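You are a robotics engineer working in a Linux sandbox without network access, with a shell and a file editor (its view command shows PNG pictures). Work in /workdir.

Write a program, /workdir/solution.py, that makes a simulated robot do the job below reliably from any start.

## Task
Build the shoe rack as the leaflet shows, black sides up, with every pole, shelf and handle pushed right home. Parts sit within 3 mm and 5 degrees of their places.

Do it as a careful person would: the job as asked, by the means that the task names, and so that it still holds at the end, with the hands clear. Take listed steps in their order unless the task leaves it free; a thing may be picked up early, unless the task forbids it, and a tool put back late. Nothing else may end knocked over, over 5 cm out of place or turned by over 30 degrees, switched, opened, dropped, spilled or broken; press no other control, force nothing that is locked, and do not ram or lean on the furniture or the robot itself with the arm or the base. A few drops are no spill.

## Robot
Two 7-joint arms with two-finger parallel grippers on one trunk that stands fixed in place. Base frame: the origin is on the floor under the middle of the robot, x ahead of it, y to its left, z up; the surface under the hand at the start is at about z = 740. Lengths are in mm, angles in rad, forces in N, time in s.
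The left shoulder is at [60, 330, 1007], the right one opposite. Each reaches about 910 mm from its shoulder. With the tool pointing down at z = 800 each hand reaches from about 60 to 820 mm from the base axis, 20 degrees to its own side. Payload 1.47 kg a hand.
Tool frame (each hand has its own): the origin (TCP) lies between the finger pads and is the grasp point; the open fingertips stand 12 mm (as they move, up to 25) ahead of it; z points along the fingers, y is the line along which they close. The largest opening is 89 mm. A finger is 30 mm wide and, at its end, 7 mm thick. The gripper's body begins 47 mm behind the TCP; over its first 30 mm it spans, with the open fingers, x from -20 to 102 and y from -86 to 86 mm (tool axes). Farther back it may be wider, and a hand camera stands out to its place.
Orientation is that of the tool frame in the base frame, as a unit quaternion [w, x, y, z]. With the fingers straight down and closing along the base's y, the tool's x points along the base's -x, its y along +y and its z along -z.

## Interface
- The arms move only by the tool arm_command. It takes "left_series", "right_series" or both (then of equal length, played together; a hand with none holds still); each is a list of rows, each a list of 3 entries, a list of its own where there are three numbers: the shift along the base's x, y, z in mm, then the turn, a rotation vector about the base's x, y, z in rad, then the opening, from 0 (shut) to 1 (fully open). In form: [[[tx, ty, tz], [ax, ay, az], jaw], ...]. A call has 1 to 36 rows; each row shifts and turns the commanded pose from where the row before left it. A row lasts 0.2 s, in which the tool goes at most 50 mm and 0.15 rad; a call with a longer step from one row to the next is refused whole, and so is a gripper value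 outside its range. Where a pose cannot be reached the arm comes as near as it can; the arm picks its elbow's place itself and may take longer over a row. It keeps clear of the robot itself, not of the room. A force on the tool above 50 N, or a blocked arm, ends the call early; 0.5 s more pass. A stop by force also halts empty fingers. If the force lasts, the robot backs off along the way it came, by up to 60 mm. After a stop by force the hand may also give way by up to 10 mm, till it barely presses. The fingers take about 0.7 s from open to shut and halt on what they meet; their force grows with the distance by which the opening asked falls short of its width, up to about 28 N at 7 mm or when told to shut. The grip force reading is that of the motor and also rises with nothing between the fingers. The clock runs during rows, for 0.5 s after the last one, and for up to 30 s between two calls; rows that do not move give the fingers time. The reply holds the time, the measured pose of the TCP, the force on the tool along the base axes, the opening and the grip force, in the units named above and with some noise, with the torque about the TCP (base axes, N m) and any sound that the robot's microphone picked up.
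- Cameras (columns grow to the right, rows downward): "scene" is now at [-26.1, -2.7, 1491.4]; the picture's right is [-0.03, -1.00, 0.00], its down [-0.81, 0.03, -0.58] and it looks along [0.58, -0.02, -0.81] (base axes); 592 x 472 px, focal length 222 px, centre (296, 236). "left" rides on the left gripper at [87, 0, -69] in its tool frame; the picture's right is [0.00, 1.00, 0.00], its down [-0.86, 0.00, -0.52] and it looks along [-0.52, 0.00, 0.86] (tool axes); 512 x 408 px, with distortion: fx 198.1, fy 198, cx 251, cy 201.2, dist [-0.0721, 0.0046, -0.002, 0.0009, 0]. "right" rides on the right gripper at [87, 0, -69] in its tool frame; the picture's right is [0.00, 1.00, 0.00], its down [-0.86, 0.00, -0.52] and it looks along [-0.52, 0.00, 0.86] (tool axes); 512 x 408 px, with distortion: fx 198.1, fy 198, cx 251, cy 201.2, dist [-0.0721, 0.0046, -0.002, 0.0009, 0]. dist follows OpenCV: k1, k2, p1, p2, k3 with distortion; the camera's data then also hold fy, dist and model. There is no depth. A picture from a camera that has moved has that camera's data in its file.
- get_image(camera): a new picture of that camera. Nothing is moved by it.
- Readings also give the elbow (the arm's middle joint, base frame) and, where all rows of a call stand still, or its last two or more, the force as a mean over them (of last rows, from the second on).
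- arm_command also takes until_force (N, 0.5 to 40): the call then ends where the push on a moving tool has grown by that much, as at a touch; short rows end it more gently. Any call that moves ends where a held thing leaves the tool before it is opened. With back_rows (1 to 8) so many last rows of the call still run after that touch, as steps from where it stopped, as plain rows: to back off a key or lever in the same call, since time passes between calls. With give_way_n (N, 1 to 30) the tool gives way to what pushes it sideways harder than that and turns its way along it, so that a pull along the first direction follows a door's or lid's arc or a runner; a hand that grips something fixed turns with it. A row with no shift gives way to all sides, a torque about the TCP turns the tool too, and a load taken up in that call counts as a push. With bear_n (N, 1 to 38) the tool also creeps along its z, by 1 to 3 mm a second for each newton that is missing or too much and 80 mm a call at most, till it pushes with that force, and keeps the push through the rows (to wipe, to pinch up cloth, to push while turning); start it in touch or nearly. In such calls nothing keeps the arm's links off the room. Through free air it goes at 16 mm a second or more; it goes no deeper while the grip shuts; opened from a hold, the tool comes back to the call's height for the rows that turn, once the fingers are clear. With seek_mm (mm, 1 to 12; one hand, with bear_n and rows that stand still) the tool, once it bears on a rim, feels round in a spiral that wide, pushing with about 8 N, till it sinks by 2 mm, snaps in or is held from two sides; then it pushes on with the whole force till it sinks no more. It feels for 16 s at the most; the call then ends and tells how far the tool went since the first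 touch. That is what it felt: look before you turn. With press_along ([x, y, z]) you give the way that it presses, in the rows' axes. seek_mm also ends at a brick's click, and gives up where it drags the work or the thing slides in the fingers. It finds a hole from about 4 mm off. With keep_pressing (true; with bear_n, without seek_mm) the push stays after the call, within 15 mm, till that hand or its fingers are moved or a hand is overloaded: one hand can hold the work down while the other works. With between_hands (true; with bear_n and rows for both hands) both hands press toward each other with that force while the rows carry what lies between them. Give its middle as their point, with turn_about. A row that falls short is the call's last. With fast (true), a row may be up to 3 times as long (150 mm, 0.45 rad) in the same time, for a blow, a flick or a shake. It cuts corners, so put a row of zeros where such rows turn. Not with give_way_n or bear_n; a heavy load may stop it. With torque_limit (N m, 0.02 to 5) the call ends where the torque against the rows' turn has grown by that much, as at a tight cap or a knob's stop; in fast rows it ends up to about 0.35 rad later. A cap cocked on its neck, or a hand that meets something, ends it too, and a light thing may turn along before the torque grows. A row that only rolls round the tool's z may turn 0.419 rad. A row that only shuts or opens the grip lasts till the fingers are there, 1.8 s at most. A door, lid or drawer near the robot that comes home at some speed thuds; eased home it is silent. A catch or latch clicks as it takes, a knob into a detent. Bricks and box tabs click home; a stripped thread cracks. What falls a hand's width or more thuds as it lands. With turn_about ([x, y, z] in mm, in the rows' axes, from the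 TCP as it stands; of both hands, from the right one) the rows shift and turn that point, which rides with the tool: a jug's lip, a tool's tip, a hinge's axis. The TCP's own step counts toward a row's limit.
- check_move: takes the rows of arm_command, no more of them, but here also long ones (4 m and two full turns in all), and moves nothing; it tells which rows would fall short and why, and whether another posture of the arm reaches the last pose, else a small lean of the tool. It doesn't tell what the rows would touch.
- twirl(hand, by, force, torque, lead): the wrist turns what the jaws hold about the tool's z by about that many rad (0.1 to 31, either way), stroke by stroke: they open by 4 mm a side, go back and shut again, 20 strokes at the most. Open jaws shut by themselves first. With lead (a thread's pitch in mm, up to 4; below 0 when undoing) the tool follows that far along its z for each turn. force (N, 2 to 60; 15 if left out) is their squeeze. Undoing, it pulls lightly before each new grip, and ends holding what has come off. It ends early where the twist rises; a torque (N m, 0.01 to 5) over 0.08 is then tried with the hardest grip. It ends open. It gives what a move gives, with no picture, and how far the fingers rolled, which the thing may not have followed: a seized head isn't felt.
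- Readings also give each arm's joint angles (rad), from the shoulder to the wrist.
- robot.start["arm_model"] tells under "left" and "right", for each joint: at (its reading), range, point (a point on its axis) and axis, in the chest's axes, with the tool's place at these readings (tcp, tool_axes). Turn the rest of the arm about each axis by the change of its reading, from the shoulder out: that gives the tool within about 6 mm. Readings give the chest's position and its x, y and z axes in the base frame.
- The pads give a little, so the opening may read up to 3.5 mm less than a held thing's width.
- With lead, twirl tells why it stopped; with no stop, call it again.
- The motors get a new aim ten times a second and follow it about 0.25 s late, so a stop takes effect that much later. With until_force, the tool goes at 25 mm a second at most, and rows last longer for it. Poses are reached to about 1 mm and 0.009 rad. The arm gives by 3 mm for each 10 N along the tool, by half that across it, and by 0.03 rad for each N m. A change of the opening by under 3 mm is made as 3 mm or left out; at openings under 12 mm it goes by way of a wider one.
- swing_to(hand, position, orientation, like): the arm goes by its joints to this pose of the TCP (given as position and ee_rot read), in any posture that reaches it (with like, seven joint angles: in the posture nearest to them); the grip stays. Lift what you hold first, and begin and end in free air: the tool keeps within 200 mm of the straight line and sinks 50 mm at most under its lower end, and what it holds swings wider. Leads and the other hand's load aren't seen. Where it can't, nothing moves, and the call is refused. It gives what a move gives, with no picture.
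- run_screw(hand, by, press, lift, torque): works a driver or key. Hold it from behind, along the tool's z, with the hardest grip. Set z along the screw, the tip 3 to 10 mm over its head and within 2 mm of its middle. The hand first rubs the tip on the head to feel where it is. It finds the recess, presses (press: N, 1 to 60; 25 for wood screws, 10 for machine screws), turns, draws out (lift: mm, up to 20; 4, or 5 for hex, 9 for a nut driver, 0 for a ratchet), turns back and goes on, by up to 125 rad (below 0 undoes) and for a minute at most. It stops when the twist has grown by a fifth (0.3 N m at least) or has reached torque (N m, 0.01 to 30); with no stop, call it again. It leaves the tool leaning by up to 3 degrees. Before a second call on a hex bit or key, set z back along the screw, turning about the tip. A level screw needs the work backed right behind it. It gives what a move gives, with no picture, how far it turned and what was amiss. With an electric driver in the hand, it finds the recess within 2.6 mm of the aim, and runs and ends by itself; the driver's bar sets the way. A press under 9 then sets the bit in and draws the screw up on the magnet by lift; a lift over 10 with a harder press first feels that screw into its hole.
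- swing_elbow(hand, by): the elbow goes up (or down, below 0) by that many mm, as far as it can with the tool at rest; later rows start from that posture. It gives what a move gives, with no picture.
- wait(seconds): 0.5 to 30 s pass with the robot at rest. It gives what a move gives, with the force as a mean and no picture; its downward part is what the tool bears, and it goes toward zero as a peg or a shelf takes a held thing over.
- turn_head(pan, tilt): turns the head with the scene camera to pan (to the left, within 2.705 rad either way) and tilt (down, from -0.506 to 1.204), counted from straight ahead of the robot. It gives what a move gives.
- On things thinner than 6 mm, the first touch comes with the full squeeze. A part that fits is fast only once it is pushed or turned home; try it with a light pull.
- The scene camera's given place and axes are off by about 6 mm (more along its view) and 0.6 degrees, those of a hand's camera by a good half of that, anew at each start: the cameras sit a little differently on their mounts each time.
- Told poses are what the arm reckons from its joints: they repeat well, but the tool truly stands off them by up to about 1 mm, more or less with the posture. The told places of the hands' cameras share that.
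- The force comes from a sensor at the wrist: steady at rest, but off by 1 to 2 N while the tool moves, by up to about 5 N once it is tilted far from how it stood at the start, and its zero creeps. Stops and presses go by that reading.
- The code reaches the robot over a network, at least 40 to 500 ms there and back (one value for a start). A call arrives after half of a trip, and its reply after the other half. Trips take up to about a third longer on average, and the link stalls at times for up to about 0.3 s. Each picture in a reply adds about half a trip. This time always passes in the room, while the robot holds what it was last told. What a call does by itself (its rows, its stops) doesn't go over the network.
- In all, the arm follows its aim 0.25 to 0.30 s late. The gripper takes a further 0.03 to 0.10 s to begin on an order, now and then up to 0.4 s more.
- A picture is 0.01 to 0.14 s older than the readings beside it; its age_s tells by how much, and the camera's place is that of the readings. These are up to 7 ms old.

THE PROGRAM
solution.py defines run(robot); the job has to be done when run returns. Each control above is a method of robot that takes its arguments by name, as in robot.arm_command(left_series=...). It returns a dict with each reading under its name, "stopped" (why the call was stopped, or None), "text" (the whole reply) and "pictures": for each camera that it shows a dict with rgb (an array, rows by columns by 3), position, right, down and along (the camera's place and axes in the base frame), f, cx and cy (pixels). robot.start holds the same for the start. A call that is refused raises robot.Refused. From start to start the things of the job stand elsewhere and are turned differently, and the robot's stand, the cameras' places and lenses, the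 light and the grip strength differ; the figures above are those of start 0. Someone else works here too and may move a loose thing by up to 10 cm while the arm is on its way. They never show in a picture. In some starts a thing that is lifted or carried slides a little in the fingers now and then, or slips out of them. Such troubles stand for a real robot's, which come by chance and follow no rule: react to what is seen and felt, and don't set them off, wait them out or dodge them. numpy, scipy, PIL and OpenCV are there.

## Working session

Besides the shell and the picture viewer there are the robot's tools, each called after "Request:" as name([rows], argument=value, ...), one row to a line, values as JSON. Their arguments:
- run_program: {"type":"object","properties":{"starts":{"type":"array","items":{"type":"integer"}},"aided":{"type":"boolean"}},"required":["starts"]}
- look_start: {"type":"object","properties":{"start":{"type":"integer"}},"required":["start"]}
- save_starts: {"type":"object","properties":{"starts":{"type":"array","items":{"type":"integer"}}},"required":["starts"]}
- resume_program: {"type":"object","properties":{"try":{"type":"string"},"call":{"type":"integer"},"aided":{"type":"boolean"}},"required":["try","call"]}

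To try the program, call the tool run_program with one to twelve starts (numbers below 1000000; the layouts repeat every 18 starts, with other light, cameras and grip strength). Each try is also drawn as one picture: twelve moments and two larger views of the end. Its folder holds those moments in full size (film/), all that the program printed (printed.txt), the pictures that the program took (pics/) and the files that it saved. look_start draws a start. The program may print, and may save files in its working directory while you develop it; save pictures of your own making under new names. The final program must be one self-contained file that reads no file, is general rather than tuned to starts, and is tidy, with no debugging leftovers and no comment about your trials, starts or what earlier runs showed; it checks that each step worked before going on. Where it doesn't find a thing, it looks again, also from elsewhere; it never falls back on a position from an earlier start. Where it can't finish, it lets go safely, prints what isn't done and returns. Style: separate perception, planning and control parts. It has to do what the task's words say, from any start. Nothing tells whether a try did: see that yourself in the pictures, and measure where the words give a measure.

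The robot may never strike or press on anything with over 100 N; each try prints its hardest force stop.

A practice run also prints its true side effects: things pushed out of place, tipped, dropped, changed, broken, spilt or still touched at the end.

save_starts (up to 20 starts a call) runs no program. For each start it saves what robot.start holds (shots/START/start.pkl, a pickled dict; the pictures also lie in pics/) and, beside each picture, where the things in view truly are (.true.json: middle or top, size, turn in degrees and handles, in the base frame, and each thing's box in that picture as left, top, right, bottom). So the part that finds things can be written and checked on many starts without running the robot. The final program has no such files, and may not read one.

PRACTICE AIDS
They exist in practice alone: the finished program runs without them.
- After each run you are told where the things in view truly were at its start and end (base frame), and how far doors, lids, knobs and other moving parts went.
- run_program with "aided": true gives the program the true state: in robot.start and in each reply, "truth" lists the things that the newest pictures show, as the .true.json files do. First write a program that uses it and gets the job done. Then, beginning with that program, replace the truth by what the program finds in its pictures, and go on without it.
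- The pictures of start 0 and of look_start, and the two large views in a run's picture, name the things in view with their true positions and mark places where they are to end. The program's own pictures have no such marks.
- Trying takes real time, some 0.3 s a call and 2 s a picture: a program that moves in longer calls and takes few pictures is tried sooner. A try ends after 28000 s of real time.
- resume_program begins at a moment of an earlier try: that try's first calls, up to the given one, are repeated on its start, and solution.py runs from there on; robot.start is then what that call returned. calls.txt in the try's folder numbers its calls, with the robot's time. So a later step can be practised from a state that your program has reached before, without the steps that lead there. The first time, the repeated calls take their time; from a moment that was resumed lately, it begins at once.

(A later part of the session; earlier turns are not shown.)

View /workdir/tmp/a.png

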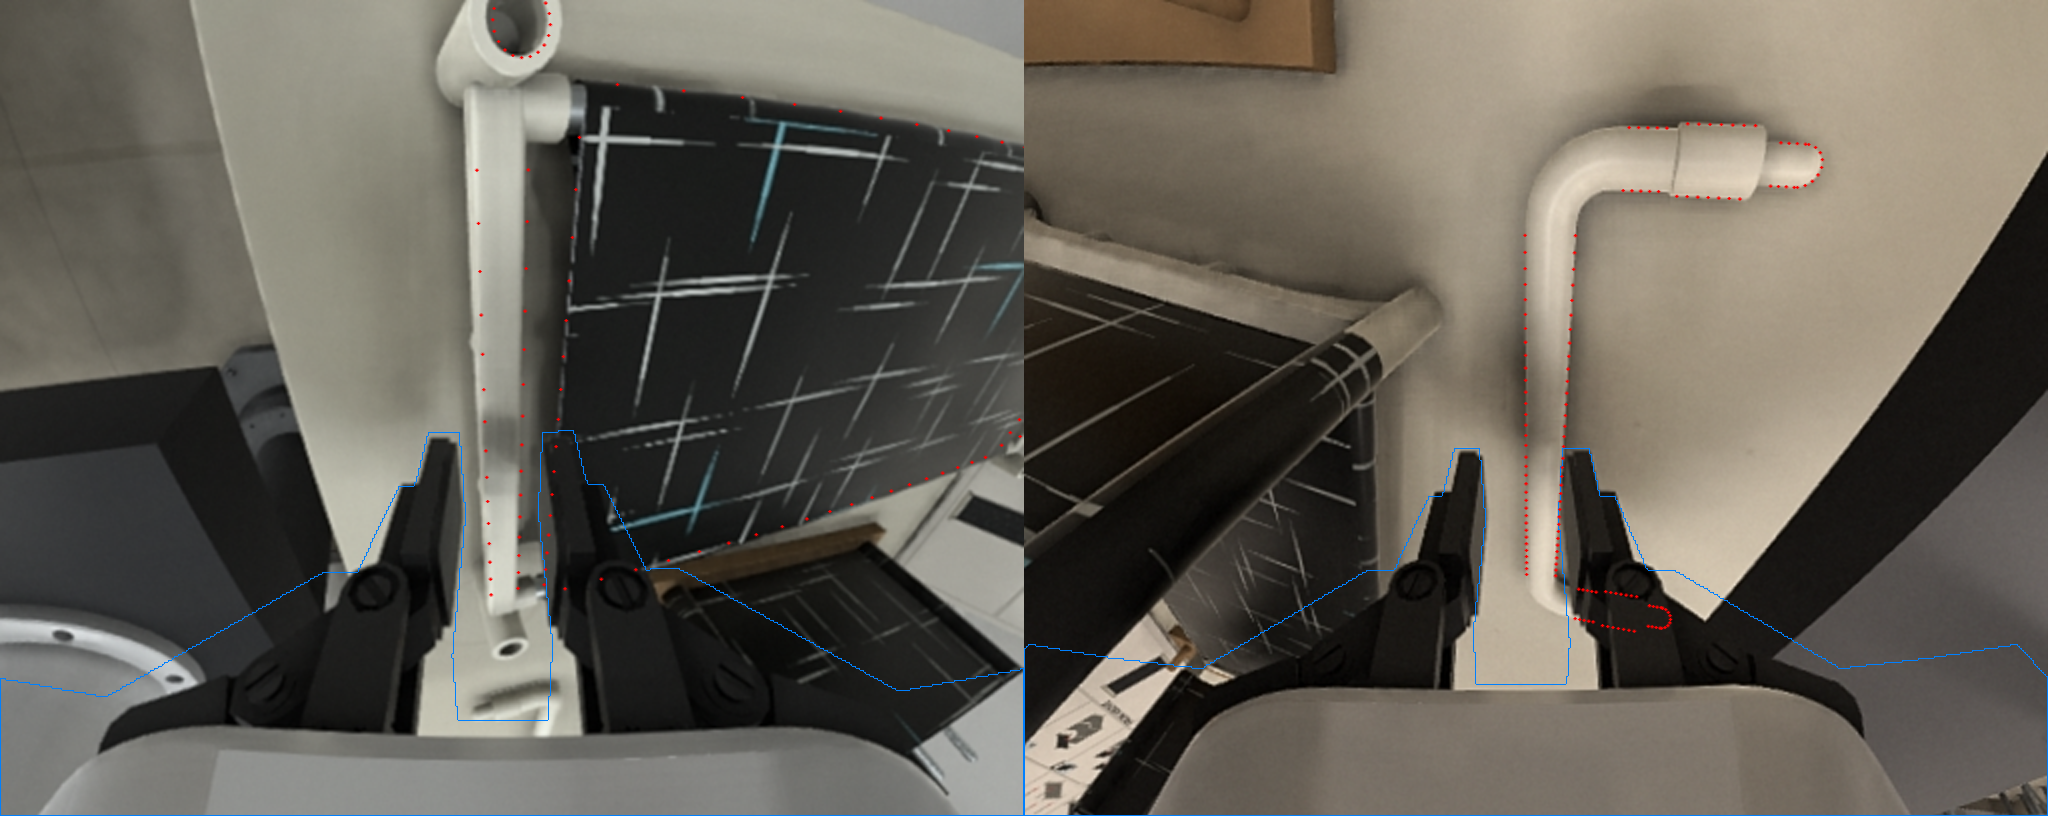

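```bash
cd /workdir; wc -l src/*; cat src/a_head.py src/e_job.py
```

```text
  155 src/a_head.py
  427 src/b_see.py
  248 src/c_plan.py
  181 src/d_move.py
  105 src/dev.py
  569 src/e_job.py
    5 src/f_run.py
 1690 total
"""Builds a three-tier shoe rack with two arms.

The file has four parts: perception (finding parts in pictures), planning (choosing hand poses that
can be reached and keep clear), control (moving, gripping and pressing) and the job itself.
Lengths are in mm, angles in rad and forces in N. A pose is a 4 x 4 matrix.
"""
import contextlib
import functools
import itertools

import cv2
import numpy as np
from scipy.optimize import least_squares
from scipy.spatial.transform import Rotation

HANDS = ("left", "right")
SIDE = {"left": 1, "right": -1}
OTHER = {"left": "right", "right": "left"}
AHEAD, LEFT, UP = np.eye(3)
DEG = np.pi / 180

# Sizes of the parts.
TABLE_Z = 740.0
HALF_SPAN = 101.5        # from the middle of a rack's end to a socket; panels and handles match it
HALF_LENGTH = 203.0      # from the middle of a shelf to an end bar
SHELF_HEIGHT = 46.0
SOCKET_BORE = 5.25
SOCKET_DEPTH = 16.5
CLOTH_TOP = 30.0
END_BAR_TOP = 33.0
END_BAR_WIDTH = 12.0
POLE_LENGTH = 158.0
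POLE_RADIUS = 5.0
PANEL_HEIGHT = 120.0
SLEEVE_BORE = 7.5
SLEEVE_RADIUS = 9.5
HANDLE_HEIGHT = 53.0     # from the collars' seats to the middle of the bar
HANDLE_RADIUS = 7.5
HANDLE_BEND = 20.0
COLLAR_RADIUS = 8.5
COLLAR_LENGTH = 20.5
PEG_LENGTH = 16.0
BLOCK_SIZE = (50.0, 400.0, 38.0)
BLOCK_FLOOR = 6.0
HOLE_PITCH = 50.0
HOLE_RADIUS = 5.5
STAND_SIZE = (250.0, 80.0, 12.0)
PANEL_PITCH = 50.0
LEAFLET_SIZE = (10.0, 480.0, 300.0)
LEAFLET_LEAN = 25 * DEG
TIER = SHELF_HEIGHT + POLE_LENGTH - 2 * SOCKET_DEPTH


class Mishap(Exception):
    """Something went otherwise than planned; the step may still be done by trying again."""


class Miss(Mishap):
    """A part did not find its way onto the rack."""


# ======================================================================================
# Geometry
# ======================================================================================

def unit(v):
    v = np.asarray(v, float)
    return v / np.maximum(np.linalg.norm(v, axis=-1, keepdims=True), 1e-9)


def shift(*offset):
    pose = np.eye(4)
    pose[:3, 3] = np.hstack(offset)
    return pose


def turn(rotation_vector, about=(0, 0, 0)):
    pose = np.eye(4)
    pose[:3, :3] = Rotation.from_rotvec(rotation_vector).as_matrix()
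    pose[:3, 3] = about - pose[:3, :3] @ about
    return pose


def frame(origin, z, x):
    """The pose at origin with this z axis and its x axis as near to x as can be."""
    z = unit(z)
    y = unit(np.cross(z, x))
    pose = shift(origin)
    pose[:3, :3] = np.column_stack([np.cross(y, z), y, z])
    return pose


def level(origin, yaw):
    return shift(origin) @ turn(yaw * UP)


def nudge(pose, step, pivot=(0, 0, 0)):
    """The pose after a small shift and a turn about a pivot, all given in its own axes."""
    return pose @ shift(step[:3]) @ turn(step[3:], pivot)


def inverse(pose):
    return np.linalg.inv(pose)


def place(pose, points):
    return np.asarray(points, float) @ pose[:3, :3].T + pose[:3, 3]


def origin_of(pose):
    return pose[:3, 3].copy()


def yaw_of(pose):
    return np.arctan2(pose[1, 0], pose[0, 0])


def moved_to(pose, origin):
    return shift(origin - pose[:3, 3]) @ pose


def difference(start, end):
    """The shift and the turn, in base axes, that lead from one pose to another."""
    return end[:3, 3] - start[:3, 3], Rotation.from_matrix(end[:3, :3] @ start[:3, :3].T).as_rotvec()


def blend(start, end, share):
    offset, rotation = difference(start, end)
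    return shift(share * offset) @ turn(share * rotation, start[:3, 3]) @ start


def spaced(a, b, step):
    """Points from a to b, about step apart."""
    count = int(np.linalg.norm(np.subtract(b, a)) / step) + 2
    return np.linspace(a, b, count)


def corner(x_sign, y_sign, z=SHELF_HEIGHT):
    """A socket's place in the frame of a shelf: x across it, y along it, z up from its feet."""
    return np.array([x_sign * HALF_SPAN, y_sign * HALF_LENGTH, z])


def shelf_between(near, far, near_side, across):
    """The pose of a shelf from the middles of its ends, at socket height, and the direction across it."""
    along = unit(near - far) * near_side
    return frame(near, np.cross(across, along), np.cross(along, np.cross(across, along))) @ shift(-corner(0, near_side))


def hole_in_block(hole, z=BLOCK_SIZE[2]):
    """A hole's place in the frame of the block; the holes are counted from the left."""
    return np.array([0, (3.5 - hole) * HOLE_PITCH, z])


CORNERS = list(itertools.product((-1, 1), (1, -1)))


# ======================================================================================
# The job
# ======================================================================================

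FINGERTIPS = np.array([0, 0, fingertip_reach(0)])
FINGER_HALF_WIDTH = 15.0
POLE_GRIPS = (25, 16, 8)   # how far under its top a pole may be held
FREE_DEPTH = 7.5           # how far a pole goes into a socket before it needs a push
HANDLE_FELT_TOP = 58.0     # a handle's top over its seats, as the pads feel it under a firm push
HOME = 2.0                 # how far above its seat a pressed part may be felt
TRIES = 7

POLE_RODS = [((0, 0, 5), (0, 0, POLE_LENGTH - 5), POLE_RADIUS)]
PANEL_RODS = [((-HALF_SPAN, 0, -z), (HALF_SPAN, 0, -z), 10) for z in (10, 60, 110)]
SHELF_RODS = [(corner(x, 1, 23), corner(x, -1, 23), 23) for x in (-0.9, 0, 0.9)]
HANDLE_RODS = [((x, HALF_SPAN, 0), (x, -HALF_SPAN, 0), 9) for x in (-8, 22, HANDLE_HEIGHT)]


class Builder:
    """Builds the rack in the leaflet's order. Each hand serves its own end of the rack.

    A step goes on from whatever state it finds, so after a mishap it is simply called again.
    """

    def __init__(self, robot):
        self.arms = Arms(robot)
        self.cameras = Cameras(robot, self.arms.aim)
        self.layout = Layout()
        self.planner = Planner(robot, self.layout)
        self.at_rest = {hand: False for hand in HANDS}
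        self.misses = 0

    def steps(self):
        """The steps as (name, method, arguments)."""
        steps = [("finding the parts", self.survey, ())]
        steps += [(f"checking the {hand} camera", self.calibrate, (hand,)) for hand in HANDS]
        for storey in (0, 1):
            for hand, x_sign in itertools.product(HANDS, (-1, 1)):
                name = f"{'front' if x_sign < 0 else 'rear'} {hand} pole on shelf {storey + 1}"
                steps.append((name, self.fit_pole, (hand, storey, (x_sign, SIDE[hand]))))
            steps += [(f"{hand} panel on shelf {storey + 1}", self.fit_panel, (hand, storey)) for hand in HANDS[::-1]]
            steps.append((f"shelf {storey + 2}", self.fit_shelf, (HANDS[storey], storey + 1)))
        return steps + [(f"{hand} handle", self.fit_handle, (hand,)) for hand in HANDS]

    def build(self):
        """Does the steps, and leaves the hands empty and clear. Returns the names of the steps not done."""
        steps = self.steps()
        while steps and self.attempt(*steps[0]):
            del steps[0]
        for hand in HANDS:
            self.attempt(f"clearing the {hand} hand", self.withdraw, (hand,))
        return [name for name, _, _ in steps]

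    def attempt(self, name, method, arguments):
        self.misses = 0
        for _ in range(TRIES):
            try:
                method(*arguments)
                return True
            except (Mishap, self.arms.robot.Refused) as trouble:
                self.misses += isinstance(trouble, Miss)
                print(f"{name}: {trouble}")
        return False

    def aim_off(self):
        """How far along the rack to aim beside where it is seen: nothing, unless a part has missed twice."""
        return 0.0 if self.misses < 2 else 3.0 * (-1) ** self.misses

    # ---- getting about ----

    def look(self, hand):
        return self.cameras.from_hand(hand, self.arms.pose(hand), self.arms.opening(hand))

    def go(self, hand, goal, ignore=(), stride=40.0):
        load, balls = self.arms.load[hand], None
        if load:
            ignore, balls = [*ignore, load.source], load.balls()
        route = self.planner.route(hand, self.arms.aim[hand], goal, self.arms.opening(hand), balls, ignore)
        self.at_rest[hand] = False
        for stage in stages(self.arms.aim[hand], route):
            self.arms.travel(hand, stage, stride)
            for _ in range(2):
                if self.planner.elbow_droop(hand, stage[-1], self.arms.elbow(hand)) > 15:
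                    self.arms.raise_elbow(hand)

    def rest(self, hand):
        if not self.at_rest[hand]:
            pose = self.planner.rest(hand)
            self.go(hand, pose)
            if self.arms.is_twisted(hand):
                self.arms.swing_to(hand, pose, self.planner.bearing(hand, origin_of(pose)))
            self.at_rest[hand] = True

    def put_back(self, hand):
        """Sets what the hand holds down where it was taken from."""
        load = self.arms.load[hand]
        self.go(hand, shift(135 * UP) @ load.taken_at, stride=20.0)
        self.arms.touch(hand, -140 * UP, 3.0, 4.5)
        self.arms.release(hand, load.width + 8)
        self.arms.move_by(hand, 70 * UP)

    def withdraw(self, hand):
        if self.arms.load[hand]:
            self.put_back(hand)
        self.rest(hand)

    # ---- finding things ----

    def survey(self):
        for hand in HANDS:
            pose = self.planner.rest(hand)
            self.arms.swing_to(hand, pose, self.planner.bearing(hand, origin_of(pose)))
        for pan, tilt in ((0, 0), (0.25, 0.1), (-0.25, 0.1)):
            if self.find_parts(self.cameras.overview(pan, tilt)):
                self.layout.fence_off_leaflet()
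                return
        self.layout.rack = None
        raise Mishap("not all parts were found")

    def find_parts(self, view):
        """Enters in the layout roughly where the parts are. Returns whether all showed clearly."""
        layout, scores = self.layout, []

        def find(outline, guess, reach, yaw_reach, contrast):
            pose, score = find_on_table(view, outline, guess, reach, yaw_reach * DEG, 8, contrast)
            scores.append(score)
            return pose

        layout.rack = find(cloth_outline, level((500, 0, TABLE_Z), 0), (160, 240), 25, 0.12)
        layout.block = find(block_outline, layout.rack @ shift(240, 0, 0), (120, 200), 35, 0.3)
        for hand, side in SIDE.items():
            layout.stands[hand] = find(stand_outline, layout.rack @ shift(60, side * 300, 0), (200, 100), 25, 0.3)
            beyond = layout.rack @ shift(60, side * 500, 0) @ turn(side * 90 * DEG * UP)
            layout.spare_shelves[hand] = find(cloth_outline, beyond, (140, 220), 25, 0.12)
            layout.spare_handles[hand] = layout.rack @ shift(-220, side * 135, COLLAR_RADIUS)
        return min(scores) > 0.2

    def calibrate(self, hand):
        """Finds how the hand's camera sits, from views of the base shelf's sockets."""
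        self.rest(OTHER[hand])
        self.arms.grip(hand, 0)
        layout, sightings = self.layout, []
        for swing, tilt, distance, inward in ((0, 20, 330, 130), (80, 5, 270, 0), (-80, 5, 270, 60),
                                              (-30, 35, 270, 30), (10, 0, 250, 0)):
            target = place(layout.rack_end(0, SIDE[hand]), (0, -SIDE[hand] * inward, 0))
            heading = self.planner.bearing(hand, target) + SIDE[hand] * swing * DEG
            self.go(hand, viewing_pose(target, heading, tilt * DEG, distance))
            view = self.look(hand)
            found = find_shelf(view, layout.rack)
            if found:
                layout.rack, sockets = found
                sightings += [(view.pose, signs, unit((spot - view.eye) @ view.pose[:3, :3])) for signs, spot in sockets.items()]
        if len(sightings) < 8:
            raise Mishap("too few sockets of the base shelf were seen")
        step, rack, misfit = solve_mount(sightings, layout.rack)
        if misfit > 1.0:
            raise Mishap("the views of the base shelf do not agree")
        layout.rack, self.cameras.mount[hand] = rack, nudge(self.cameras.mount[hand], step)
        self.sight_block(hand)
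        layout.stands[hand] = self.sight_fixture(hand, "panel stand", find_stand, layout.stands[hand])

    def sight_fixture(self, hand, name, finder, guess):
        """Finds a wooden fixture from right above it, or else from other sides."""
        target = origin_of(guess) + 30 * UP
        for swing, tilt, distance in ((0, 20, 320), (-25, 30, 350), (25, 25, 350)):
            heading = (yaw_of(guess) + self.planner.bearing(hand, target)) / 2 + swing * DEG
            self.go(hand, self.planner.within_reach(hand, viewing_pose(target, heading, tilt * DEG, distance, 14 * DEG)))
            pose = finder(self.look(hand), guess)
            if pose is not None:
                return pose
        raise Mishap(f"the {name} was not found")

    def sight_block(self, hand):
        finder = functools.partial(find_block, full_holes=self.layout.full_holes)
        self.layout.block = self.sight_fixture(hand, "block", finder, self.layout.block)

    def track_rack(self, hand):
        """Finds the rack again by its top shelf, most exactly at the hand's end. Returns how far it had moved."""
        layout, view, side = self.layout, self.look(hand), SIDE[hand]
        before = layout.shelf(layout.top_level)
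        pose, _ = find_shelf_outline(view, before)
        pose, support = find_rack_end(view, pose, side, (layout.top_level, side) in layout.rack_panels)
        if support < 0.6:
            raise Mishap("the rack was not found")
        layout.rack = pose @ shift(-layout.top_level * TIER * UP)
        return np.linalg.norm(difference(before, pose)[0])

    def sight_sockets(self, hand, storey, wanted):
        """Finds open sockets of the rack's top shelf, and with them the rack. Returns them by corner."""
        layout, view = self.layout, self.look(hand)
        sockets = find_sockets(view, layout.shelf(storey), 10, layout.open_sockets(storey))
        if not set(wanted) <= set(sockets):
            self.watch_end(hand, storey)
            self.track_rack(hand)
            raise Mishap("the socket was not where it was expected")
        layout.rack = settle_on_sockets(view, layout.shelf(storey), sockets) @ shift(-storey * TIER * UP)
        return sockets

    # ---- pressing ----

    def press_home(self, hand, top, dome, ignore, force):
        """Presses with the shut fingertips on a spot that is at top once the part is home.

        dome is the spot's radius, or 0 where it is flat. Returns how far above home it ends.
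        """
        arms = self.arms
        if arms.jaw[hand] > 0:
            arms.grip(hand, 0)
        contact = FINGERTIPS if dome else FINGERTIPS - FINGER_HALF_WIDTH * AHEAD

        def approach(heading, tilt):
            touching = tool_pose(top - dome * UP, heading, tilt) @ shift(-contact - dome * UP)
            return [shift(rise * UP) @ touching for rise in (22, 0)]
< truncated lines 379-458 >
...not go into its socket")
        arms.touch(hand, -14 * UP, 19.0)
        arms.release(hand, 26)
        layout.full_holes.remove(load.source[1])
        layout.rack_poles.append((storey, signs))
        arms.move_by(hand, (max(POLE_GRIPS) + 42) * UP)

    def feel_for_tip(self, hand, spot, heading):
        """Finds how far a pole has slid in the fingers, by touching its tip on a known spot."""
        arms, load = self.arms, self.arms.load[hand]
        hover = level(spot + 40 * UP, heading) @ inverse(load.pose)
        self.go(hand, hover)
        if arms.touch(hand, -55 * UP, 2.5, 3.0):
            load.pose = load.pose @ shift((spot - origin_of(arms.pose(hand) @ load.pose)) * UP)
        arms.travel(hand, [hover], 15.0)

    # ---- panels ----

    def fit_panel(self, hand, storey):
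        self.rest(OTHER[hand])
        if not self.arms.load[hand]:
            self.fetch_panel(hand, storey)
        self.slide_panel_on(hand, storey)

    def fetch_panel(self, hand, storey):
        """Draws a panel off its stand. A panel's frame is in the middle of its top edge."""
        layout, arms = self.layout, self.arms
        source = ("slot", hand, min(layout.full_slots[hand]))
        start, end = layout.slot(*source[1:]), layout.rack_end(storey, SIDE[hand]) @ shift(PANEL_HEIGHT * UP)
        holds = [tool_pose((offset, 0, 3), 0, tilt * DEG) for offset in (0, -25, 25, -50) for tilt in (5, 15, 25)]
        paths = [[start, shift(130 * UP) @ start], [shift(POLE_LENGTH * UP) @ end, end]]
        hold = self.planner.best_hold(hand, holds, paths, 24, [source])
        arms.grip(hand, 40)
        for vantage, reach in ((tool_pose((-20, 0, 90), 0, 15 * DEG), 10), (tool_pose((-30, 0, 130), 0, 20 * DEG), (35, 20))):
            self.go(hand, start @ vantage)
            panel = find_panel(self.look(hand), start, reach)
            if panel is not None:
                break
        else:
            layout.stands[hand] = self.sight_fixture(hand, "panel stand", find_stand, layout.stands[hand])
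            raise Mishap("the panel was not on its stand")
        arms.grip(hand, 24)
        hover = panel @ shift(32 * UP) @ hold
        self.go(hand, hover, [source])
        if arms.follow(hand, [panel @ hold], 5.0, until_force=4.0):
            arms.align(hand, panel @ hold, np.zeros(3), 0.7)
            arms.take(hand, panel, PANEL_RODS, source, (0.7, 4))
        if not arms.load[hand]:
            arms.grip(hand, 24)
            arms.travel(hand, [hover], 15.0)
            raise Mishap("the panel did not come between the fingers")
        arms.move_by(hand, 130 * UP, 15.0)

    def slide_panel_on(self, hand, storey):
        layout, arms, load, side = self.layout, self.arms, self.arms.load[hand], SIDE[hand]
        over_poles = POLE_LENGTH - SOCKET_DEPTH + 18

        def hand_at(outward, rise):
            return layout.rack_end(storey, side) @ shift(0, side * outward, PANEL_HEIGHT + rise) @ inverse(load.pose)

        self.go(hand, hand_at(45, over_poles))
        self.track_rack(hand)
        hover = hand_at(self.aim_off(), over_poles)
        arms.travel(hand, [hover], 15.0)
        arms.align(hand, hover, place(load.pose, [(s * HALF_SPAN, 0, -PANEL_HEIGHT) for s in (1, -1)]), 1.0)
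        arms.touch(hand, -(over_poles + 4) * UP, 3.0, 4.5)
        if arms.pose(hand)[2, 3] > hand_at(0, 20)[2, 3]:
            arms.travel(hand, [hover], 15.0)
            raise Miss("the panel did not slide down the poles")
        arms.release(hand, 24)
        layout.full_slots[hand].remove(load.source[2])
        layout.rack_panels.append((storey, side))
        arms.move_by(hand, 70 * UP)

    # ---- shelves ----

    def fit_shelf(self, hand, storey):
        layout, watcher = self.layout, OTHER[hand]
        if layout.top_level < storey:
            self.watch_end(watcher, storey)
            if not self.arms.load[hand]:
                self.watch_end(hand, storey)
                loose = shift((SOCKET_DEPTH - FREE_DEPTH) * UP) @ layout.shelf(storey)
                if not all(self.end_is_on_poles(looker, storey, loose) for looker in HANDS):
                    self.track_rack(hand)
                    self.rest(hand)
                    self.fetch_shelf(hand, storey)
            if self.arms.load[hand]:
                self.swing_shelf_over(hand, storey)
                self.set_shelf_on(hand, storey)
            del layout.spare_shelves[hand]
            layout.top_level = storey
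        left_over = [self.press_home(presser, place(layout.shelf(storey), corner(0, SIDE[presser], END_BAR_TOP)), 0,
                                     [("shelf", storey)], 45.0) for presser in (watcher, hand, watcher, hand)]
        if max(left_over[2:]) > HOME:
            raise Mishap("the shelf did not go home")

    def watch_end(self, hand, storey, distance=260):
        """Brings the hand's camera over its end of the rack, clear of a shelf that comes to this storey."""
        target = place(self.layout.rack_end(storey, SIDE[hand]), (0, -SIDE[hand] * 30, 25))

        def pose_for(heading, tilt):
            return [viewing_pose(target, heading, tilt, distance, 14 * DEG)]

        tilts = tilts_near(20, 20, 50)
        self.go(hand, pose_for(*self.planner.best_stance(hand, target, pose_for, 60, tilts, swings=(0, -20, 20)))[0])
        if not self.arms.load[hand]:
            self.arms.grip(hand, 60)

    def end_is_on_poles(self, hand, storey, guess):
        """Whether the hand's camera sees a shelf's sockets right over the poles at its end of the rack."""
        seen, end = find_held_shelf(self.look(hand), guess, -SIDE[hand]), corner(0, SIDE[hand])
        if seen is None:
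            return False
        off = place(seen, end) - place(self.layout.shelf(storey), end)
        return np.linalg.norm(off[:2]) < 4.5 and abs(off[2] - SOCKET_DEPTH / 2) < SOCKET_DEPTH

    def fetch_shelf(self, hand, storey):
        """Lifts the hand's spare shelf by its near end bar."""
        layout, arms, side, source = self.layout, self.arms, SIDE[hand], ("spare", hand)
        close, far_off = (tool_pose(corner(-0.2, y * side, z), 0, 15 * DEG) for y, z in ((1, 150), (0.5, 330)))
        for vantage in (close, far_off, close):
            self.go(hand, layout.spare_shelves[hand] @ vantage)
            found = find_shelf(self.look(hand), layout.spare_shelves[hand])
            if found:
                shelf = layout.spare_shelves[hand] = found[0]
                if all((x, side) in found[1] for x in (1, -1)):
                    break
        else:
            raise Mishap("the shelf was not found")
        # The further the fingers lean outward, the deeper they get between the bar and the cloth.
        manners = [(lean, 0) for lean in (18, 15, 12, 9, 7)] + [(7, tilt) for tilt in range(5, 31, 5)]
        holds = [turn(-side * lean * DEG * AHEAD, corner(0, side, 30)) @ tool_pose(corner(0, side, 24), 0, -tilt * DEG)
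                 @ shift(-FINGERTIPS) for lean, tilt in manners]
        hold = self.planner.best_hold(hand, holds, [[shelf], [layout.shelf(storey)]], 24, list(layout.boxes()))
        hover = shelf @ hold @ shift(-22 * UP)
        arms.grip(hand, 23)
        self.go(hand, hover, [source])
        if not find_sockets(self.look(hand), shelf, 2, [(1, side)]):
            raise Mishap("the shelf was no longer where it had been seen")
        arms.align(hand, hover, FINGERTIPS, 0.6)
        arms.touch(hand, 30 * hover[:3, 2], 2.0)
        if place(inverse(shelf) @ arms.pose(hand), FINGERTIPS)[2] < END_BAR_TOP - 5.5:
            arms.take(hand, shelf, SHELF_RODS, source, (10.5, 19))
        if not arms.load[hand]:
            arms.grip(hand, 23)
            arms.travel(hand, [hover], 15.0)
            raise Mishap("the end bar did not come between the fingers")
        arms.move_by(hand, 40 * UP, 8.0)

    def swing_shelf_over(self, hand, storey):
        """Brings the shelf over the poles with its far end raised. Each end of the rack counts as its own hand saw it."""
        layout, arms, load, side = self.layout, self.arms, self.arms.load[hand], SIDE[hand]
        near, far = corner(0, side), corner(0, -side)
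        raised = shift((SOCKET_DEPTH + 25) * UP) @ turn(-side * 6 * DEG * AHEAD, near)
        near_end = place(layout.rack, near)
        if np.linalg.norm((place(arms.pose(hand) @ load.pose, near) - near_end)[:2]) < 30:
            return
        standby = load.taken_at @ load.pose @ raised
        lift = storey * TIER * UP - np.clip(place(standby, near)[0] - 300, 0, 50) * AHEAD
        arms.travel(hand, [shift(lift) @ standby @ inverse(load.pose)], 20.0, 0.05)
        if self.track_rack(OTHER[hand]) > 10:
            raise Mishap("the rack had moved")
        layout.rack = match_level(layout.rack, [near, far], [near_end, place(layout.rack, far)], np.ones(2))
        arms.travel(hand, [layout.shelf(storey) @ raised @ inverse(load.pose)], 20.0, 0.08)

    def sight_far_end(self, hand, storey):
        """Finds how the shelf hangs in the hand, with the other hand's camera; it backs off if it has to."""
        tool, load, side = self.arms.pose(hand), self.arms.load[hand], SIDE[hand]
        believed = tool @ load.pose
        for distance in (None, 310, 350):
            if distance:
                self.watch_end(OTHER[hand], storey, distance)
            seen = find_held_shelf(self.look(OTHER[hand]), believed, side)
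            if seen is not None:
                ends = place(believed, corner(0, side)), place(seen, corner(0, -side))
                load.pose = inverse(tool) @ shelf_between(*ends, side, believed[:3, 0])
                return
        raise Mishap("the shelf's far end was not seen")

    def set_shelf_on(self, hand, storey):
        """Lines the shelf up under the other hand's camera, and sets it on the poles."""
        layout, arms, load, side, watcher = self.layout, self.arms, self.arms.load[hand], SIDE[hand], OTHER[hand]
        near, far = corner(0, side), corner(0, -side)
        for rise in (14, 6, 5):
            self.sight_far_end(hand, storey)
            hover = layout.shelf(storey) @ shift(0, self.aim_off(), SOCKET_DEPTH + rise) @ inverse(load.pose)
            arms.follow(hand, [hover], 8.0, 0.03)
        arms.align(hand, hover, place(load.pose, [near, far]), 1.0)
        if not (arms.touch(hand, -20 * UP, 4.0) and self.end_is_on_poles(watcher, storey, arms.pose(hand) @ load.pose)):
            arms.move_by(hand, 30 * UP, 8.0)
            raise Miss("the shelf did not settle on the poles")
        arms.touch(hand, -6 * UP, 12.0)
        arms.release(hand, load.width + 7)
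        arms.move_by(hand, 45 * UP)

    # ---- handles ----

    def fit_handle(self, hand):
        layout, side = self.layout, SIDE[hand]
        self.rest(OTHER[hand])
        if side not in layout.rack_handles:
            if not self.arms.load[hand]:
                self.rest(hand)
                self.fetch_handle(hand)
            self.insert_handle(hand)
        tops = [place(layout.rack_end(2, side), (x, 0, HANDLE_FELT_TOP)) for x in (0, 65, -65)]
        left_over = [self.press_home(hand, top, 0, [("handle", side)], force) for top, force in zip(tops, (45, 38, 38))]
        if max(left_over[1:]) > HOME:
            raise Mishap("the handle did not go home")

    def fetch_handle(self, hand):
        """Picks up a handle by its bar, with the camera toward the leg that is to be the rear one."""
        layout, arms, side = self.layout, self.arms, SIDE[hand]
        bar = np.array([HANDLE_HEIGHT, side * 8, HANDLE_RADIUS - COLLAR_RADIUS])

        def above_bar(height, lean, tilt=0):
            return turn(-lean * DEG * LEFT, bar) @ tool_pose(bar + height * UP, side * 90 * DEG, tilt * DEG)

        arms.grip(hand, 26)
        for vantage, reach, yaw_reach in ((above_bar(150, 15, 15), (70, 90), 20), (above_bar(260, 15, 20), 160, 180)):
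            self.go(hand, layout.spare_handles[hand] @ vantage)
            handle = find_handle(self.look(hand), layout.spare_handles[hand], reach, yaw_reach * DEG)
            if handle is not None:
                break
        else:
            raise Mishap("the handle was not found")
        layout.spare_handles[hand] = handle
        holds = [above_bar(19, lean) for lean in (3, 7, 12)]
        hover = shift(35 * UP) @ handle @ self.planner.best_hold(hand, holds, [[shift(60 * UP) @ handle, handle]], 26, ["table"])
        self.go(hand, hover, ["table"])
        if find_handle(self.look(hand), handle, 1, 0) is None:
            raise Mishap("the handle was no longer where it had been seen")
        arms.align(hand, hover, FINGERTIPS, 0.7)
        arms.touch(hand, -41 * UP, 2.0, 3.0)
        if place(arms.pose(hand), FINGERTIPS)[2] < TABLE_Z + 7:
            arms.move_by(hand, 1.0 * UP)
            arms.take(hand, handle @ turn(1.3 * DEG * LEFT), HANDLE_RODS, ("spare handle", hand), (12, 17))
        if not arms.load[hand]:
            arms.grip(hand, 26)
            arms.travel(hand, [hover], 15.0)
            raise Mishap("the handle did not come between the fingers")
        arms.move_by(hand, 60 * UP, 10.0)
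        beside = place(layout.rack_end(1, side), (-220, side * 90, 100))
        self.go(hand, moved_to(arms.aim[hand], beside))

    def insert_handle(self, hand):
        layout, arms, load, side = self.layout, self.arms, self.arms.load[hand], SIDE[hand]

        def hand_at(ahead, outward, rise, roll=0):
            standing = frame((ahead, side * outward, PEG_LENGTH + rise), side * LEFT, UP)
            pose = layout.rack_end(2, side) @ standing @ inverse(load.pose)
            return turn(side * roll * DEG * layout.rack[:3, 0], origin_of(pose)) @ pose

        self.go(hand, layout.rack_end(2, side) @ tool_pose((-85, side * 75, 100), 0, 27 * DEG))
        self.sight_sockets(hand, 2, [(1, side), (-1, side)])
        self.go(hand, hand_at(-80, -100, 30, 50))
        seen = find_held_handle(self.look(hand), arms.pose(hand) @ load.pose, side)
        if seen is None:
            raise Mishap("the handle was not seen in the hand")
        load.pose = inverse(arms.pose(hand)) @ seen
        hover, pegs = hand_at(0, self.aim_off(), 4), place(load.pose, [(-PEG_LENGTH, y, 0) for y in (HALF_SPAN, -HALF_SPAN)])
        self.go(hand, hand_at(0, 0, 25))
        arms.travel(hand, [hover], 15.0)
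        arms.align(hand, hover, pegs, 0.8)
        free = arms.steady_force(hand)
        entered = arms.touch(hand, -17 * UP, 4.0) and arms.pose(hand)[2, 3] < hand_at(0, 0, -3.5)[2, 3]
        if entered:
            bar = place(load.pose, (HANDLE_HEIGHT, 0, 0))
            arms.press(hand, bar, 44.0, place(hand_at(0, 0, -PEG_LENGTH - 4), bar)[2], free)
        if not (entered and arms.is_held_back(hand, free)):
            arms.travel(hand, [hand_at(0, 0, 20)], 10.0)
            raise Miss("the handle did not go into its sockets")
        arms.release(hand, 30)
        layout.rack_handles.append(side)
        arms.move_by(hand, -60 * arms.aim[hand][:3, 2])
```

```bash
cd /workdir; cat src/d_move.py src/f_run.py src/dev.py
```

```text
# ======================================================================================
# Control
# ======================================================================================

FULL_OPENING = 89.0
MAX_ROWS = 36


class Load:
    """A part in a hand."""

    def __init__(self, tool, part, rods, source, width):
        self.taken_at = tool                   # the hand's pose when it gripped
        self.pose = inverse(tool) @ part       # the part's pose in the tool frame
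        self.rods = rods                       # (start, end, radius) of rods that cover it, in its own frame
        self.source = source                   # its name in the layout
        self.width = width                     # the opening read when it is held

    def balls(self):
        return np.vstack([rod_balls(*place(self.pose, [a, b]), radius) for a, b, radius in self.rods])


class Arms:
    """Moves the hands. Rows count from the commanded pose, so that pose is tracked as the aim."""

    def __init__(self, robot):
        self.robot = robot
        self.reading = robot.start
        self.aim = {hand: self.pose(hand) for hand in HANDS}
        self.jaw = {hand: 1.0 for hand in HANDS}
        self.load = {hand: None for hand in HANDS}

    def pose(self, hand):
        w, x, y, z = self.reading[hand + "_ee_rot"]
        return shift(self.reading[hand + "_position"]) @ turn(Rotation.from_quat([x, y, z, w]).as_rotvec())

    def force(self, hand):
        return np.array(self.reading[hand + "_contact_force"], float)

    def opening(self, hand):
        return self.reading[hand + "_opening"]

    def elbow(self, hand):
        return np.array(self.reading[hand + "_elbow"], float)

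    def is_twisted(self, hand):
        """Whether the upper arm has rolled far round, which it may when it passes through the upright."""
        return abs(self.reading[hand + "_joint angles"][2]) > 0.7

    def send(self, hand, rows, **options):
        """Plays rows. Returns False if they were cut short, and raises if a part was lost."""
        for first in range(0, len(rows), MAX_ROWS):
            self.reading = self.robot.arm_command(**{hand + "_series": rows[first:first + MAX_ROWS]}, **options)
            cut_short = self.reading["stopped"] or "out of reach" in self.reading["text"]
            if cut_short:
                self.aim[hand] = self.pose(hand)
            self.check_loads()
            if cut_short:
                return False
        return True

    def check_loads(self):
        for hand, load in self.load.items():
            if load and self.opening(hand) < load.width / 2:
                self.load[hand] = None
                raise Mishap(f"the part slipped out of the {hand} hand")

    def follow(self, hand, path, stride=40.0, twist=0.13, **options):
        """Goes through poses in straight lines, at stride mm a row. Returns False if stopped."""
        rows = []
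        for goal in path:
            offset, rotation = difference(self.aim[hand], goal)
            count = int(max(np.linalg.norm(offset) / stride, np.linalg.norm(rotation) / twist)) + 1
            rows += [[(offset / count).tolist(), (rotation / count).tolist(), self.jaw[hand]]] * count
            if goal is not path[-1]:
                rows.append(self.still(hand))
            self.aim[hand] = goal
        return self.send(hand, rows, **options)

    def still(self, hand):
        return [[0, 0, 0], [0, 0, 0], self.jaw[hand]]

    def travel(self, hand, path, stride=40.0, twist=0.13):
        """Goes through free air, and makes sure that the hand arrives."""
        for _ in range(3):
            self.follow(hand, path, stride, twist)
            offset, rotation = difference(self.pose(hand), path[-1])
            if self.reading["stopped"]:
                raise Mishap(f"the {hand} arm was stopped on its way: {self.reading['stopped']}")
            if np.linalg.norm(offset) < 2 and np.linalg.norm(rotation) < 0.015:
                return
            self.aim[hand], path = self.pose(hand), path[-1:]
        if np.linalg.norm(offset) > 6:
            raise Mishap(f"the {hand} arm did not get to where it was sent")

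    def move_by(self, hand, offset, stride=15.0, **options):
        return self.follow(hand, [shift(offset) @ self.aim[hand]], stride, **options)

    def align(self, hand, goal, points, tolerance=0.4):
        """Corrects the hand until these points of the tool frame are where goal would put them."""
        points = np.atleast_2d(points)
        for _ in range(4):
            placed, wanted = place(self.pose(hand), points), place(goal, points)
            if np.linalg.norm(placed - wanted, axis=1).max() < tolerance:
                return
            rotation = difference(self.pose(hand), goal)[1] * (len(points) > 1)
            fix = shift(np.mean(wanted - placed, axis=0)) @ turn(rotation, placed.mean(axis=0))
            self.follow(hand, [fix @ self.aim[hand]], 10.0)

    def grip(self, hand, opening):
        """Sets the opening in mm (0 grips firmly), and returns the opening read."""
        self.jaw[hand] = min(opening / FULL_OPENING, 1.0)
        self.send(hand, [self.still(hand)] * 3)
        return self.opening(hand)

    def take(self, hand, part, rods, source, widths):
        """Grips a part. Returns whether the opening is one of those that fit it."""
        width = self.grip(hand, 0)
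        if widths[0] < width < widths[1]:
            self.load[hand] = Load(self.pose(hand), part, rods, source, width)
        return self.load[hand] is not None

    def release(self, hand, opening):
        self.load[hand] = None
        self.grip(hand, opening)

    def touch(self, hand, offset, force=3.0, stride=2.0):
        """Moves by offset till the hand meets something. Returns whether it did."""
        return not self.move_by(hand, offset, stride, until_force=force)

    def press(self, hand, point, force, lowest, free_force):
        """Pushes a point of the tool frame straight down, till the force or the height is reached.

        The arm gives sideways under load, which is made up for at each step. Returns the point's
        height and the force at the end, and then takes the load off.
        """
        start = self.pose(hand)
        for _ in range(20):
            pose = self.pose(hand)
            spot, push = place(pose, point), self.force(hand)[2] - free_force[2]
            if push > force - 3 or spot[2] < lowest + 0.3:
                break
            sink = np.clip((force - push) / 2.8, 1, 8)
            drift = (place(start, point) - spot) * (1, 1, 0)
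            fix = shift(drift - sink * UP) @ turn(difference(pose, start)[1], spot)
            if not self.follow(hand, [fix @ self.aim[hand]], 3.0):
                break
        height, push = place(self.pose(hand), point)[2], self.force(hand)[2] - free_force[2]
        self.follow(hand, [self.pose(hand)], 6.0)
        return height, push

    def steady_force(self, hand):
        self.send(hand, [self.still(hand)] * 4)
        return self.force(hand)

    def is_held_back(self, hand, free_force, drag=1.4):
        """Tries what the hand holds with a light pull upward, and goes back down."""
        start, held_back = self.aim[hand], False
        for rise in (4, 7, 10):
            if not held_back:
                self.follow(hand, [shift(rise * UP) @ start], 2.0)
                held_back = free_force[2] - self.steady_force(hand)[2] > drag
        self.follow(hand, [start], 2.0)
        return held_back

    def swing_to(self, hand, pose, bearing):
        """Goes by the joints to a pose with the camera outward, with the elbow right above the arm."""
        x, y, z, w = Rotation.from_matrix(pose[:3, :3]).as_quat()
        upright = [-SIDE[hand] * bearing, -0.5, 0.0, 1.9, 0.0, 1.7, 0.0]
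        try:
            self.reading = self.robot.swing_to(hand=hand, position=origin_of(pose).tolist(), orientation=[w, x, y, z],
                                               like=upright)
            self.aim[hand] = self.pose(hand)
        except self.robot.Refused:
            self.travel(hand, [pose])

    def raise_elbow(self, hand):
        with contextlib.suppress(self.robot.Refused):
            self.reading = self.robot.swing_elbow(hand=hand, by=250)



def run(robot):
    not_done = Builder(robot).build()
    print("Not done: " + "; ".join(not_done) + "." if not_done else "The shoe rack is built.")

# ---------------------------------------------------------------- development harness
import pickle, os, time, traceback, functools
np.set_printoptions(precision=1, suppress=True, linewidth=200)
class Spy:
    def __init__(s, robot): s.r=robot; s.n=0; s.start=robot.start; s.Refused=robot.Refused; s.npic=0; s.t=0; s.truth=None
    def __getattr__(s, name):
        f=getattr(s.r,name)
        def g(**kw):
            s.n+=1; r=f(**kw)
            if 'truth' in r: s.truth=r['truth']
            if not T0 and s.truth and name=='get_image': T0.extend(s.truth)
            s.t=r.get('clock',s.t)
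            if name!='get_image':
                for l in r['text'].split('\n'):
                    if not l.startswith(('clock','left_','right_','chest','head pan','left joints allow','right joints allow','stops so far')) and 'changed by as much as was asked' not in l: log('  >>',l[:200])
            return r
        return g
SPY=None; BUILDER=None; T0=[]; LOG=open('log.txt','w')
def log(*a): print('[%d|%.0f]'%(SPY.n,SPY.t),*a,file=LOG,flush=True)
def fmt(v):
    if isinstance(v,np.ndarray) and v.shape==(4,4):
        return '<%.1f %.1f %.1f y%.2f z(%.3f %.3f %.3f)>'%(*v[:3,3],yaw_of(v)/DEG,*v[:3,2])
    if isinstance(v,(tuple,list)): return '('+', '.join(fmt(x) for x in v)+')'
    if isinstance(v,dict): return '{'+', '.join('%s:%s'%(k,fmt(x)) for k,x in v.items())+'}'
    if isinstance(v,(float,np.floating)): return '%.3f'%v
    if isinstance(v,View): return 'V%s'%getattr(v,'id','')
    if callable(v): return getattr(v,'__name__','f')
    return str(v)
def trace(name,owner=None,args=False,after=None):
    f=getattr(owner,name) if owner else globals()[name]
    @functools.wraps(f)
    def g(*a,**k):
        r=f(*a,**k)
        log(name,fmt(a[1 if owner else 0:]) if args else '','->',fmt(r),after(*a) if after else '')
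        return r
    if owner: setattr(owner,name,g)
    else: globals()[name]=g
def swivel(s,hand):
    m=SPY.start['arm_model'][hand]; q=s.reading[hand+'_joint angles']; T=np.eye(4)
    for a,p,at,qq in list(zip(m['axis'],m['point'],m['at'],q))[:4]: T=T@turn(unit(a)*(qq-at),np.array(p))
    S=np.array(m['point'][0]); W=place(T,m['point'][5])-S; E=place(T,m['point'][3])-S; w=unit(W); e=unit(E-w*(E@w)); up=unit(UP-w*w[2])
    return SIDE[hand]*np.arctan2(e@np.cross(up,w),e@up)/DEG
def armstate(s,hand,*a):
    r=s.reading; return '%s at %s F%s T%s o%.1f j3 %.2f j7 %.2f sw%.0f'%(hand,fmt(s.pose(hand)),s.force(hand),r[hand+'_wrist_torque'],s.opening(hand),r[hand+'_joint angles'][2],r[hand+'_joint angles'][6],swivel(s,hand))
for n in [n for n in list(globals()) if n.startswith('find_') and n!='find_bore']+['solve_mount']: trace(n)
for n in ('travel','align','grip','touch','press','steady_force','swing_to','raise_elbow'): trace(n,Arms,after=armstate)
trace('best_stance',Planner); trace('best_hold',Planner); trace('end_is_on_poles',Builder); trace('track_rack',Builder); trace('press_home',Builder)
_route=Planner.route
def route(s,hand,start,goal,opening,load=None,ignore=()):
    r=_route(s,hand,start,goal,opening,load,ignore); path=[start]+r
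    ps=np.array([blend(a,b,k/12) for a,b in zip(path,path[1:]) for k in range(13)])
    log('route',[tuple(np.round(origin_of(p)).astype(int).tolist()) for p in r],'gap %.0f stretch %.0f'%(s.gaps(hand,ps,opening,load,ignore).min(),s.stretch(hand,ps).max())); return r
Planner.route=route
_vinit=View.__init__
def vinit(s,picture,pose=None):
    _vinit(s,picture,pose); s.picture=picture; s.id=SPY.n
View.__init__=vinit
def saveview(v,name,**kw):
    p={k:x for k,x in v.picture.items() if k!='rgb'}
    cv2.imwrite('v%04d.png'%v.id,v.picture['rgb'][:,:,::-1]); pickle.dump(dict(picture=p,pose=v.pose,name=name,truth=SPY.truth,**kw),open('v%04d.pkl'%v.id,'wb')); log('view',v.id,name)
    for h in HANDS:
      l=BUILDER and BUILDER.arms.load[h]
      if l and SPY.truth:
        kind,mid={'hole':('pole',(0,0,79)),'slot':('panel',(0,0,-60)),'spare':('shelf',(0,0,23)),'spare handle':('handle',(25,0,0))}.get(l.source[0],('pole',(0,0,79)))
        c=place(BUILDER.arms.pose(h)@l.pose,mid); ts=[t for t in SPY.truth if t['name'].endswith(kind)]
        if ts:
            t=min(ts,key=lambda t:np.linalg.norm(t['centre']-c)); log('   HELD',kind,'truth-belief',np.array(t['centre'])-c,'tilt',t['tilt'],'yaw',t['yaw'])
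    if SPY.truth and TRUTH: log('   truth',' '.join('%s%s|%s,%s'%(t['name'].split()[-1][:2],[int(c) for c in t['centre']],t['yaw'],t['tilt']) for t in SPY.truth if t['name'].split()[-1] in TRUTH and not any(u['name']==t['name'] and np.linalg.norm(np.subtract(u['centre'],t['centre']))<4 for u in T0)))
_fh=Cameras.from_hand; _ov=Cameras.overview
def fh(s,hand,tool,opening):
    v=_fh(s,hand,tool,opening); saveview(v,hand,tool=tool,opening=opening); return v
def ov(s,*a):
    v=_ov(s,*a); saveview(v,'scene'); return v
Cameras.from_hand=fh; Cameras.overview=ov
def getstate(b):
    return dict(layout=b.layout.__dict__,aim=b.arms.aim,jaw=b.arms.jaw,load={h:l and l.__dict__ for h,l in b.arms.load.items()},reading={k:v for k,v in b.arms.reading.items() if k not in('pictures','truth')},
      cameras={k:v for k,v in b.cameras.__dict__.items() if k!='robot'},own={k:v for k,v in b.__dict__.items() if k not in('arms','cameras','layout','planner','robot','steps')},n=SPY.n)
def restore_loads(b,st):
    for h,l in st.get('load',{}).items():
        if l: b.arms.load[h]=Load.__new__(Load); b.arms.load[h].__dict__.update(l)
def run(robot):
    global SPY,BUILDER
    SPY=Spy(robot); first=0
    if RESUME:
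        st=pickle.load(open(RESUME,'rb')); SPY.start=st['start']; first=st['step']; SPY.n=st['n']
    b=BUILDER=Builder(SPY)
    if RESUME:
        b.layout.__dict__.update(st['layout']); b.arms.aim=st['aim']; b.arms.jaw=st['jaw']; b.arms.reading=st['reading']; restore_loads(b,st); b.cameras.__dict__.update(st['cameras']); b.__dict__.update(st['own'])
    t0=time.process_time(); steps=b.steps()
    def wrap(i,name,method):
        def g(*a):
            if not os.path.exists('s%02d.pkl'%i): pickle.dump(dict(getstate(b),start=SPY.start,step=i),open('s%02d.pkl'%i,'wb'))
            log('=====',i,name)
            try: return method(*a)
            except Exception as e:
                log('EXC',traceback.format_exc()[-900:] if not isinstance(e,Mishap) else repr(e)); print('(step',i,'call %d)'%SPY.n,end=' '); raise
        return g
    todo=[(name,wrap(i,name,m),a) for i,(name,m,a) in enumerate(steps)][first:STOP]
    b.steps=lambda: todo
    if STOP: b.withdraw=lambda hand: None
    nsteps=len(todo)
    print('NOT DONE',b.build()[:1])
    pickle.dump(dict(getstate(b),start=SPY.start,step=first+nsteps),open('s%02d.pkl'%(first+nsteps),'wb'))
    print('calls',SPY.n,'clock',SPY.t,'cpu %.0f'%(time.process_time()-t0))
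```

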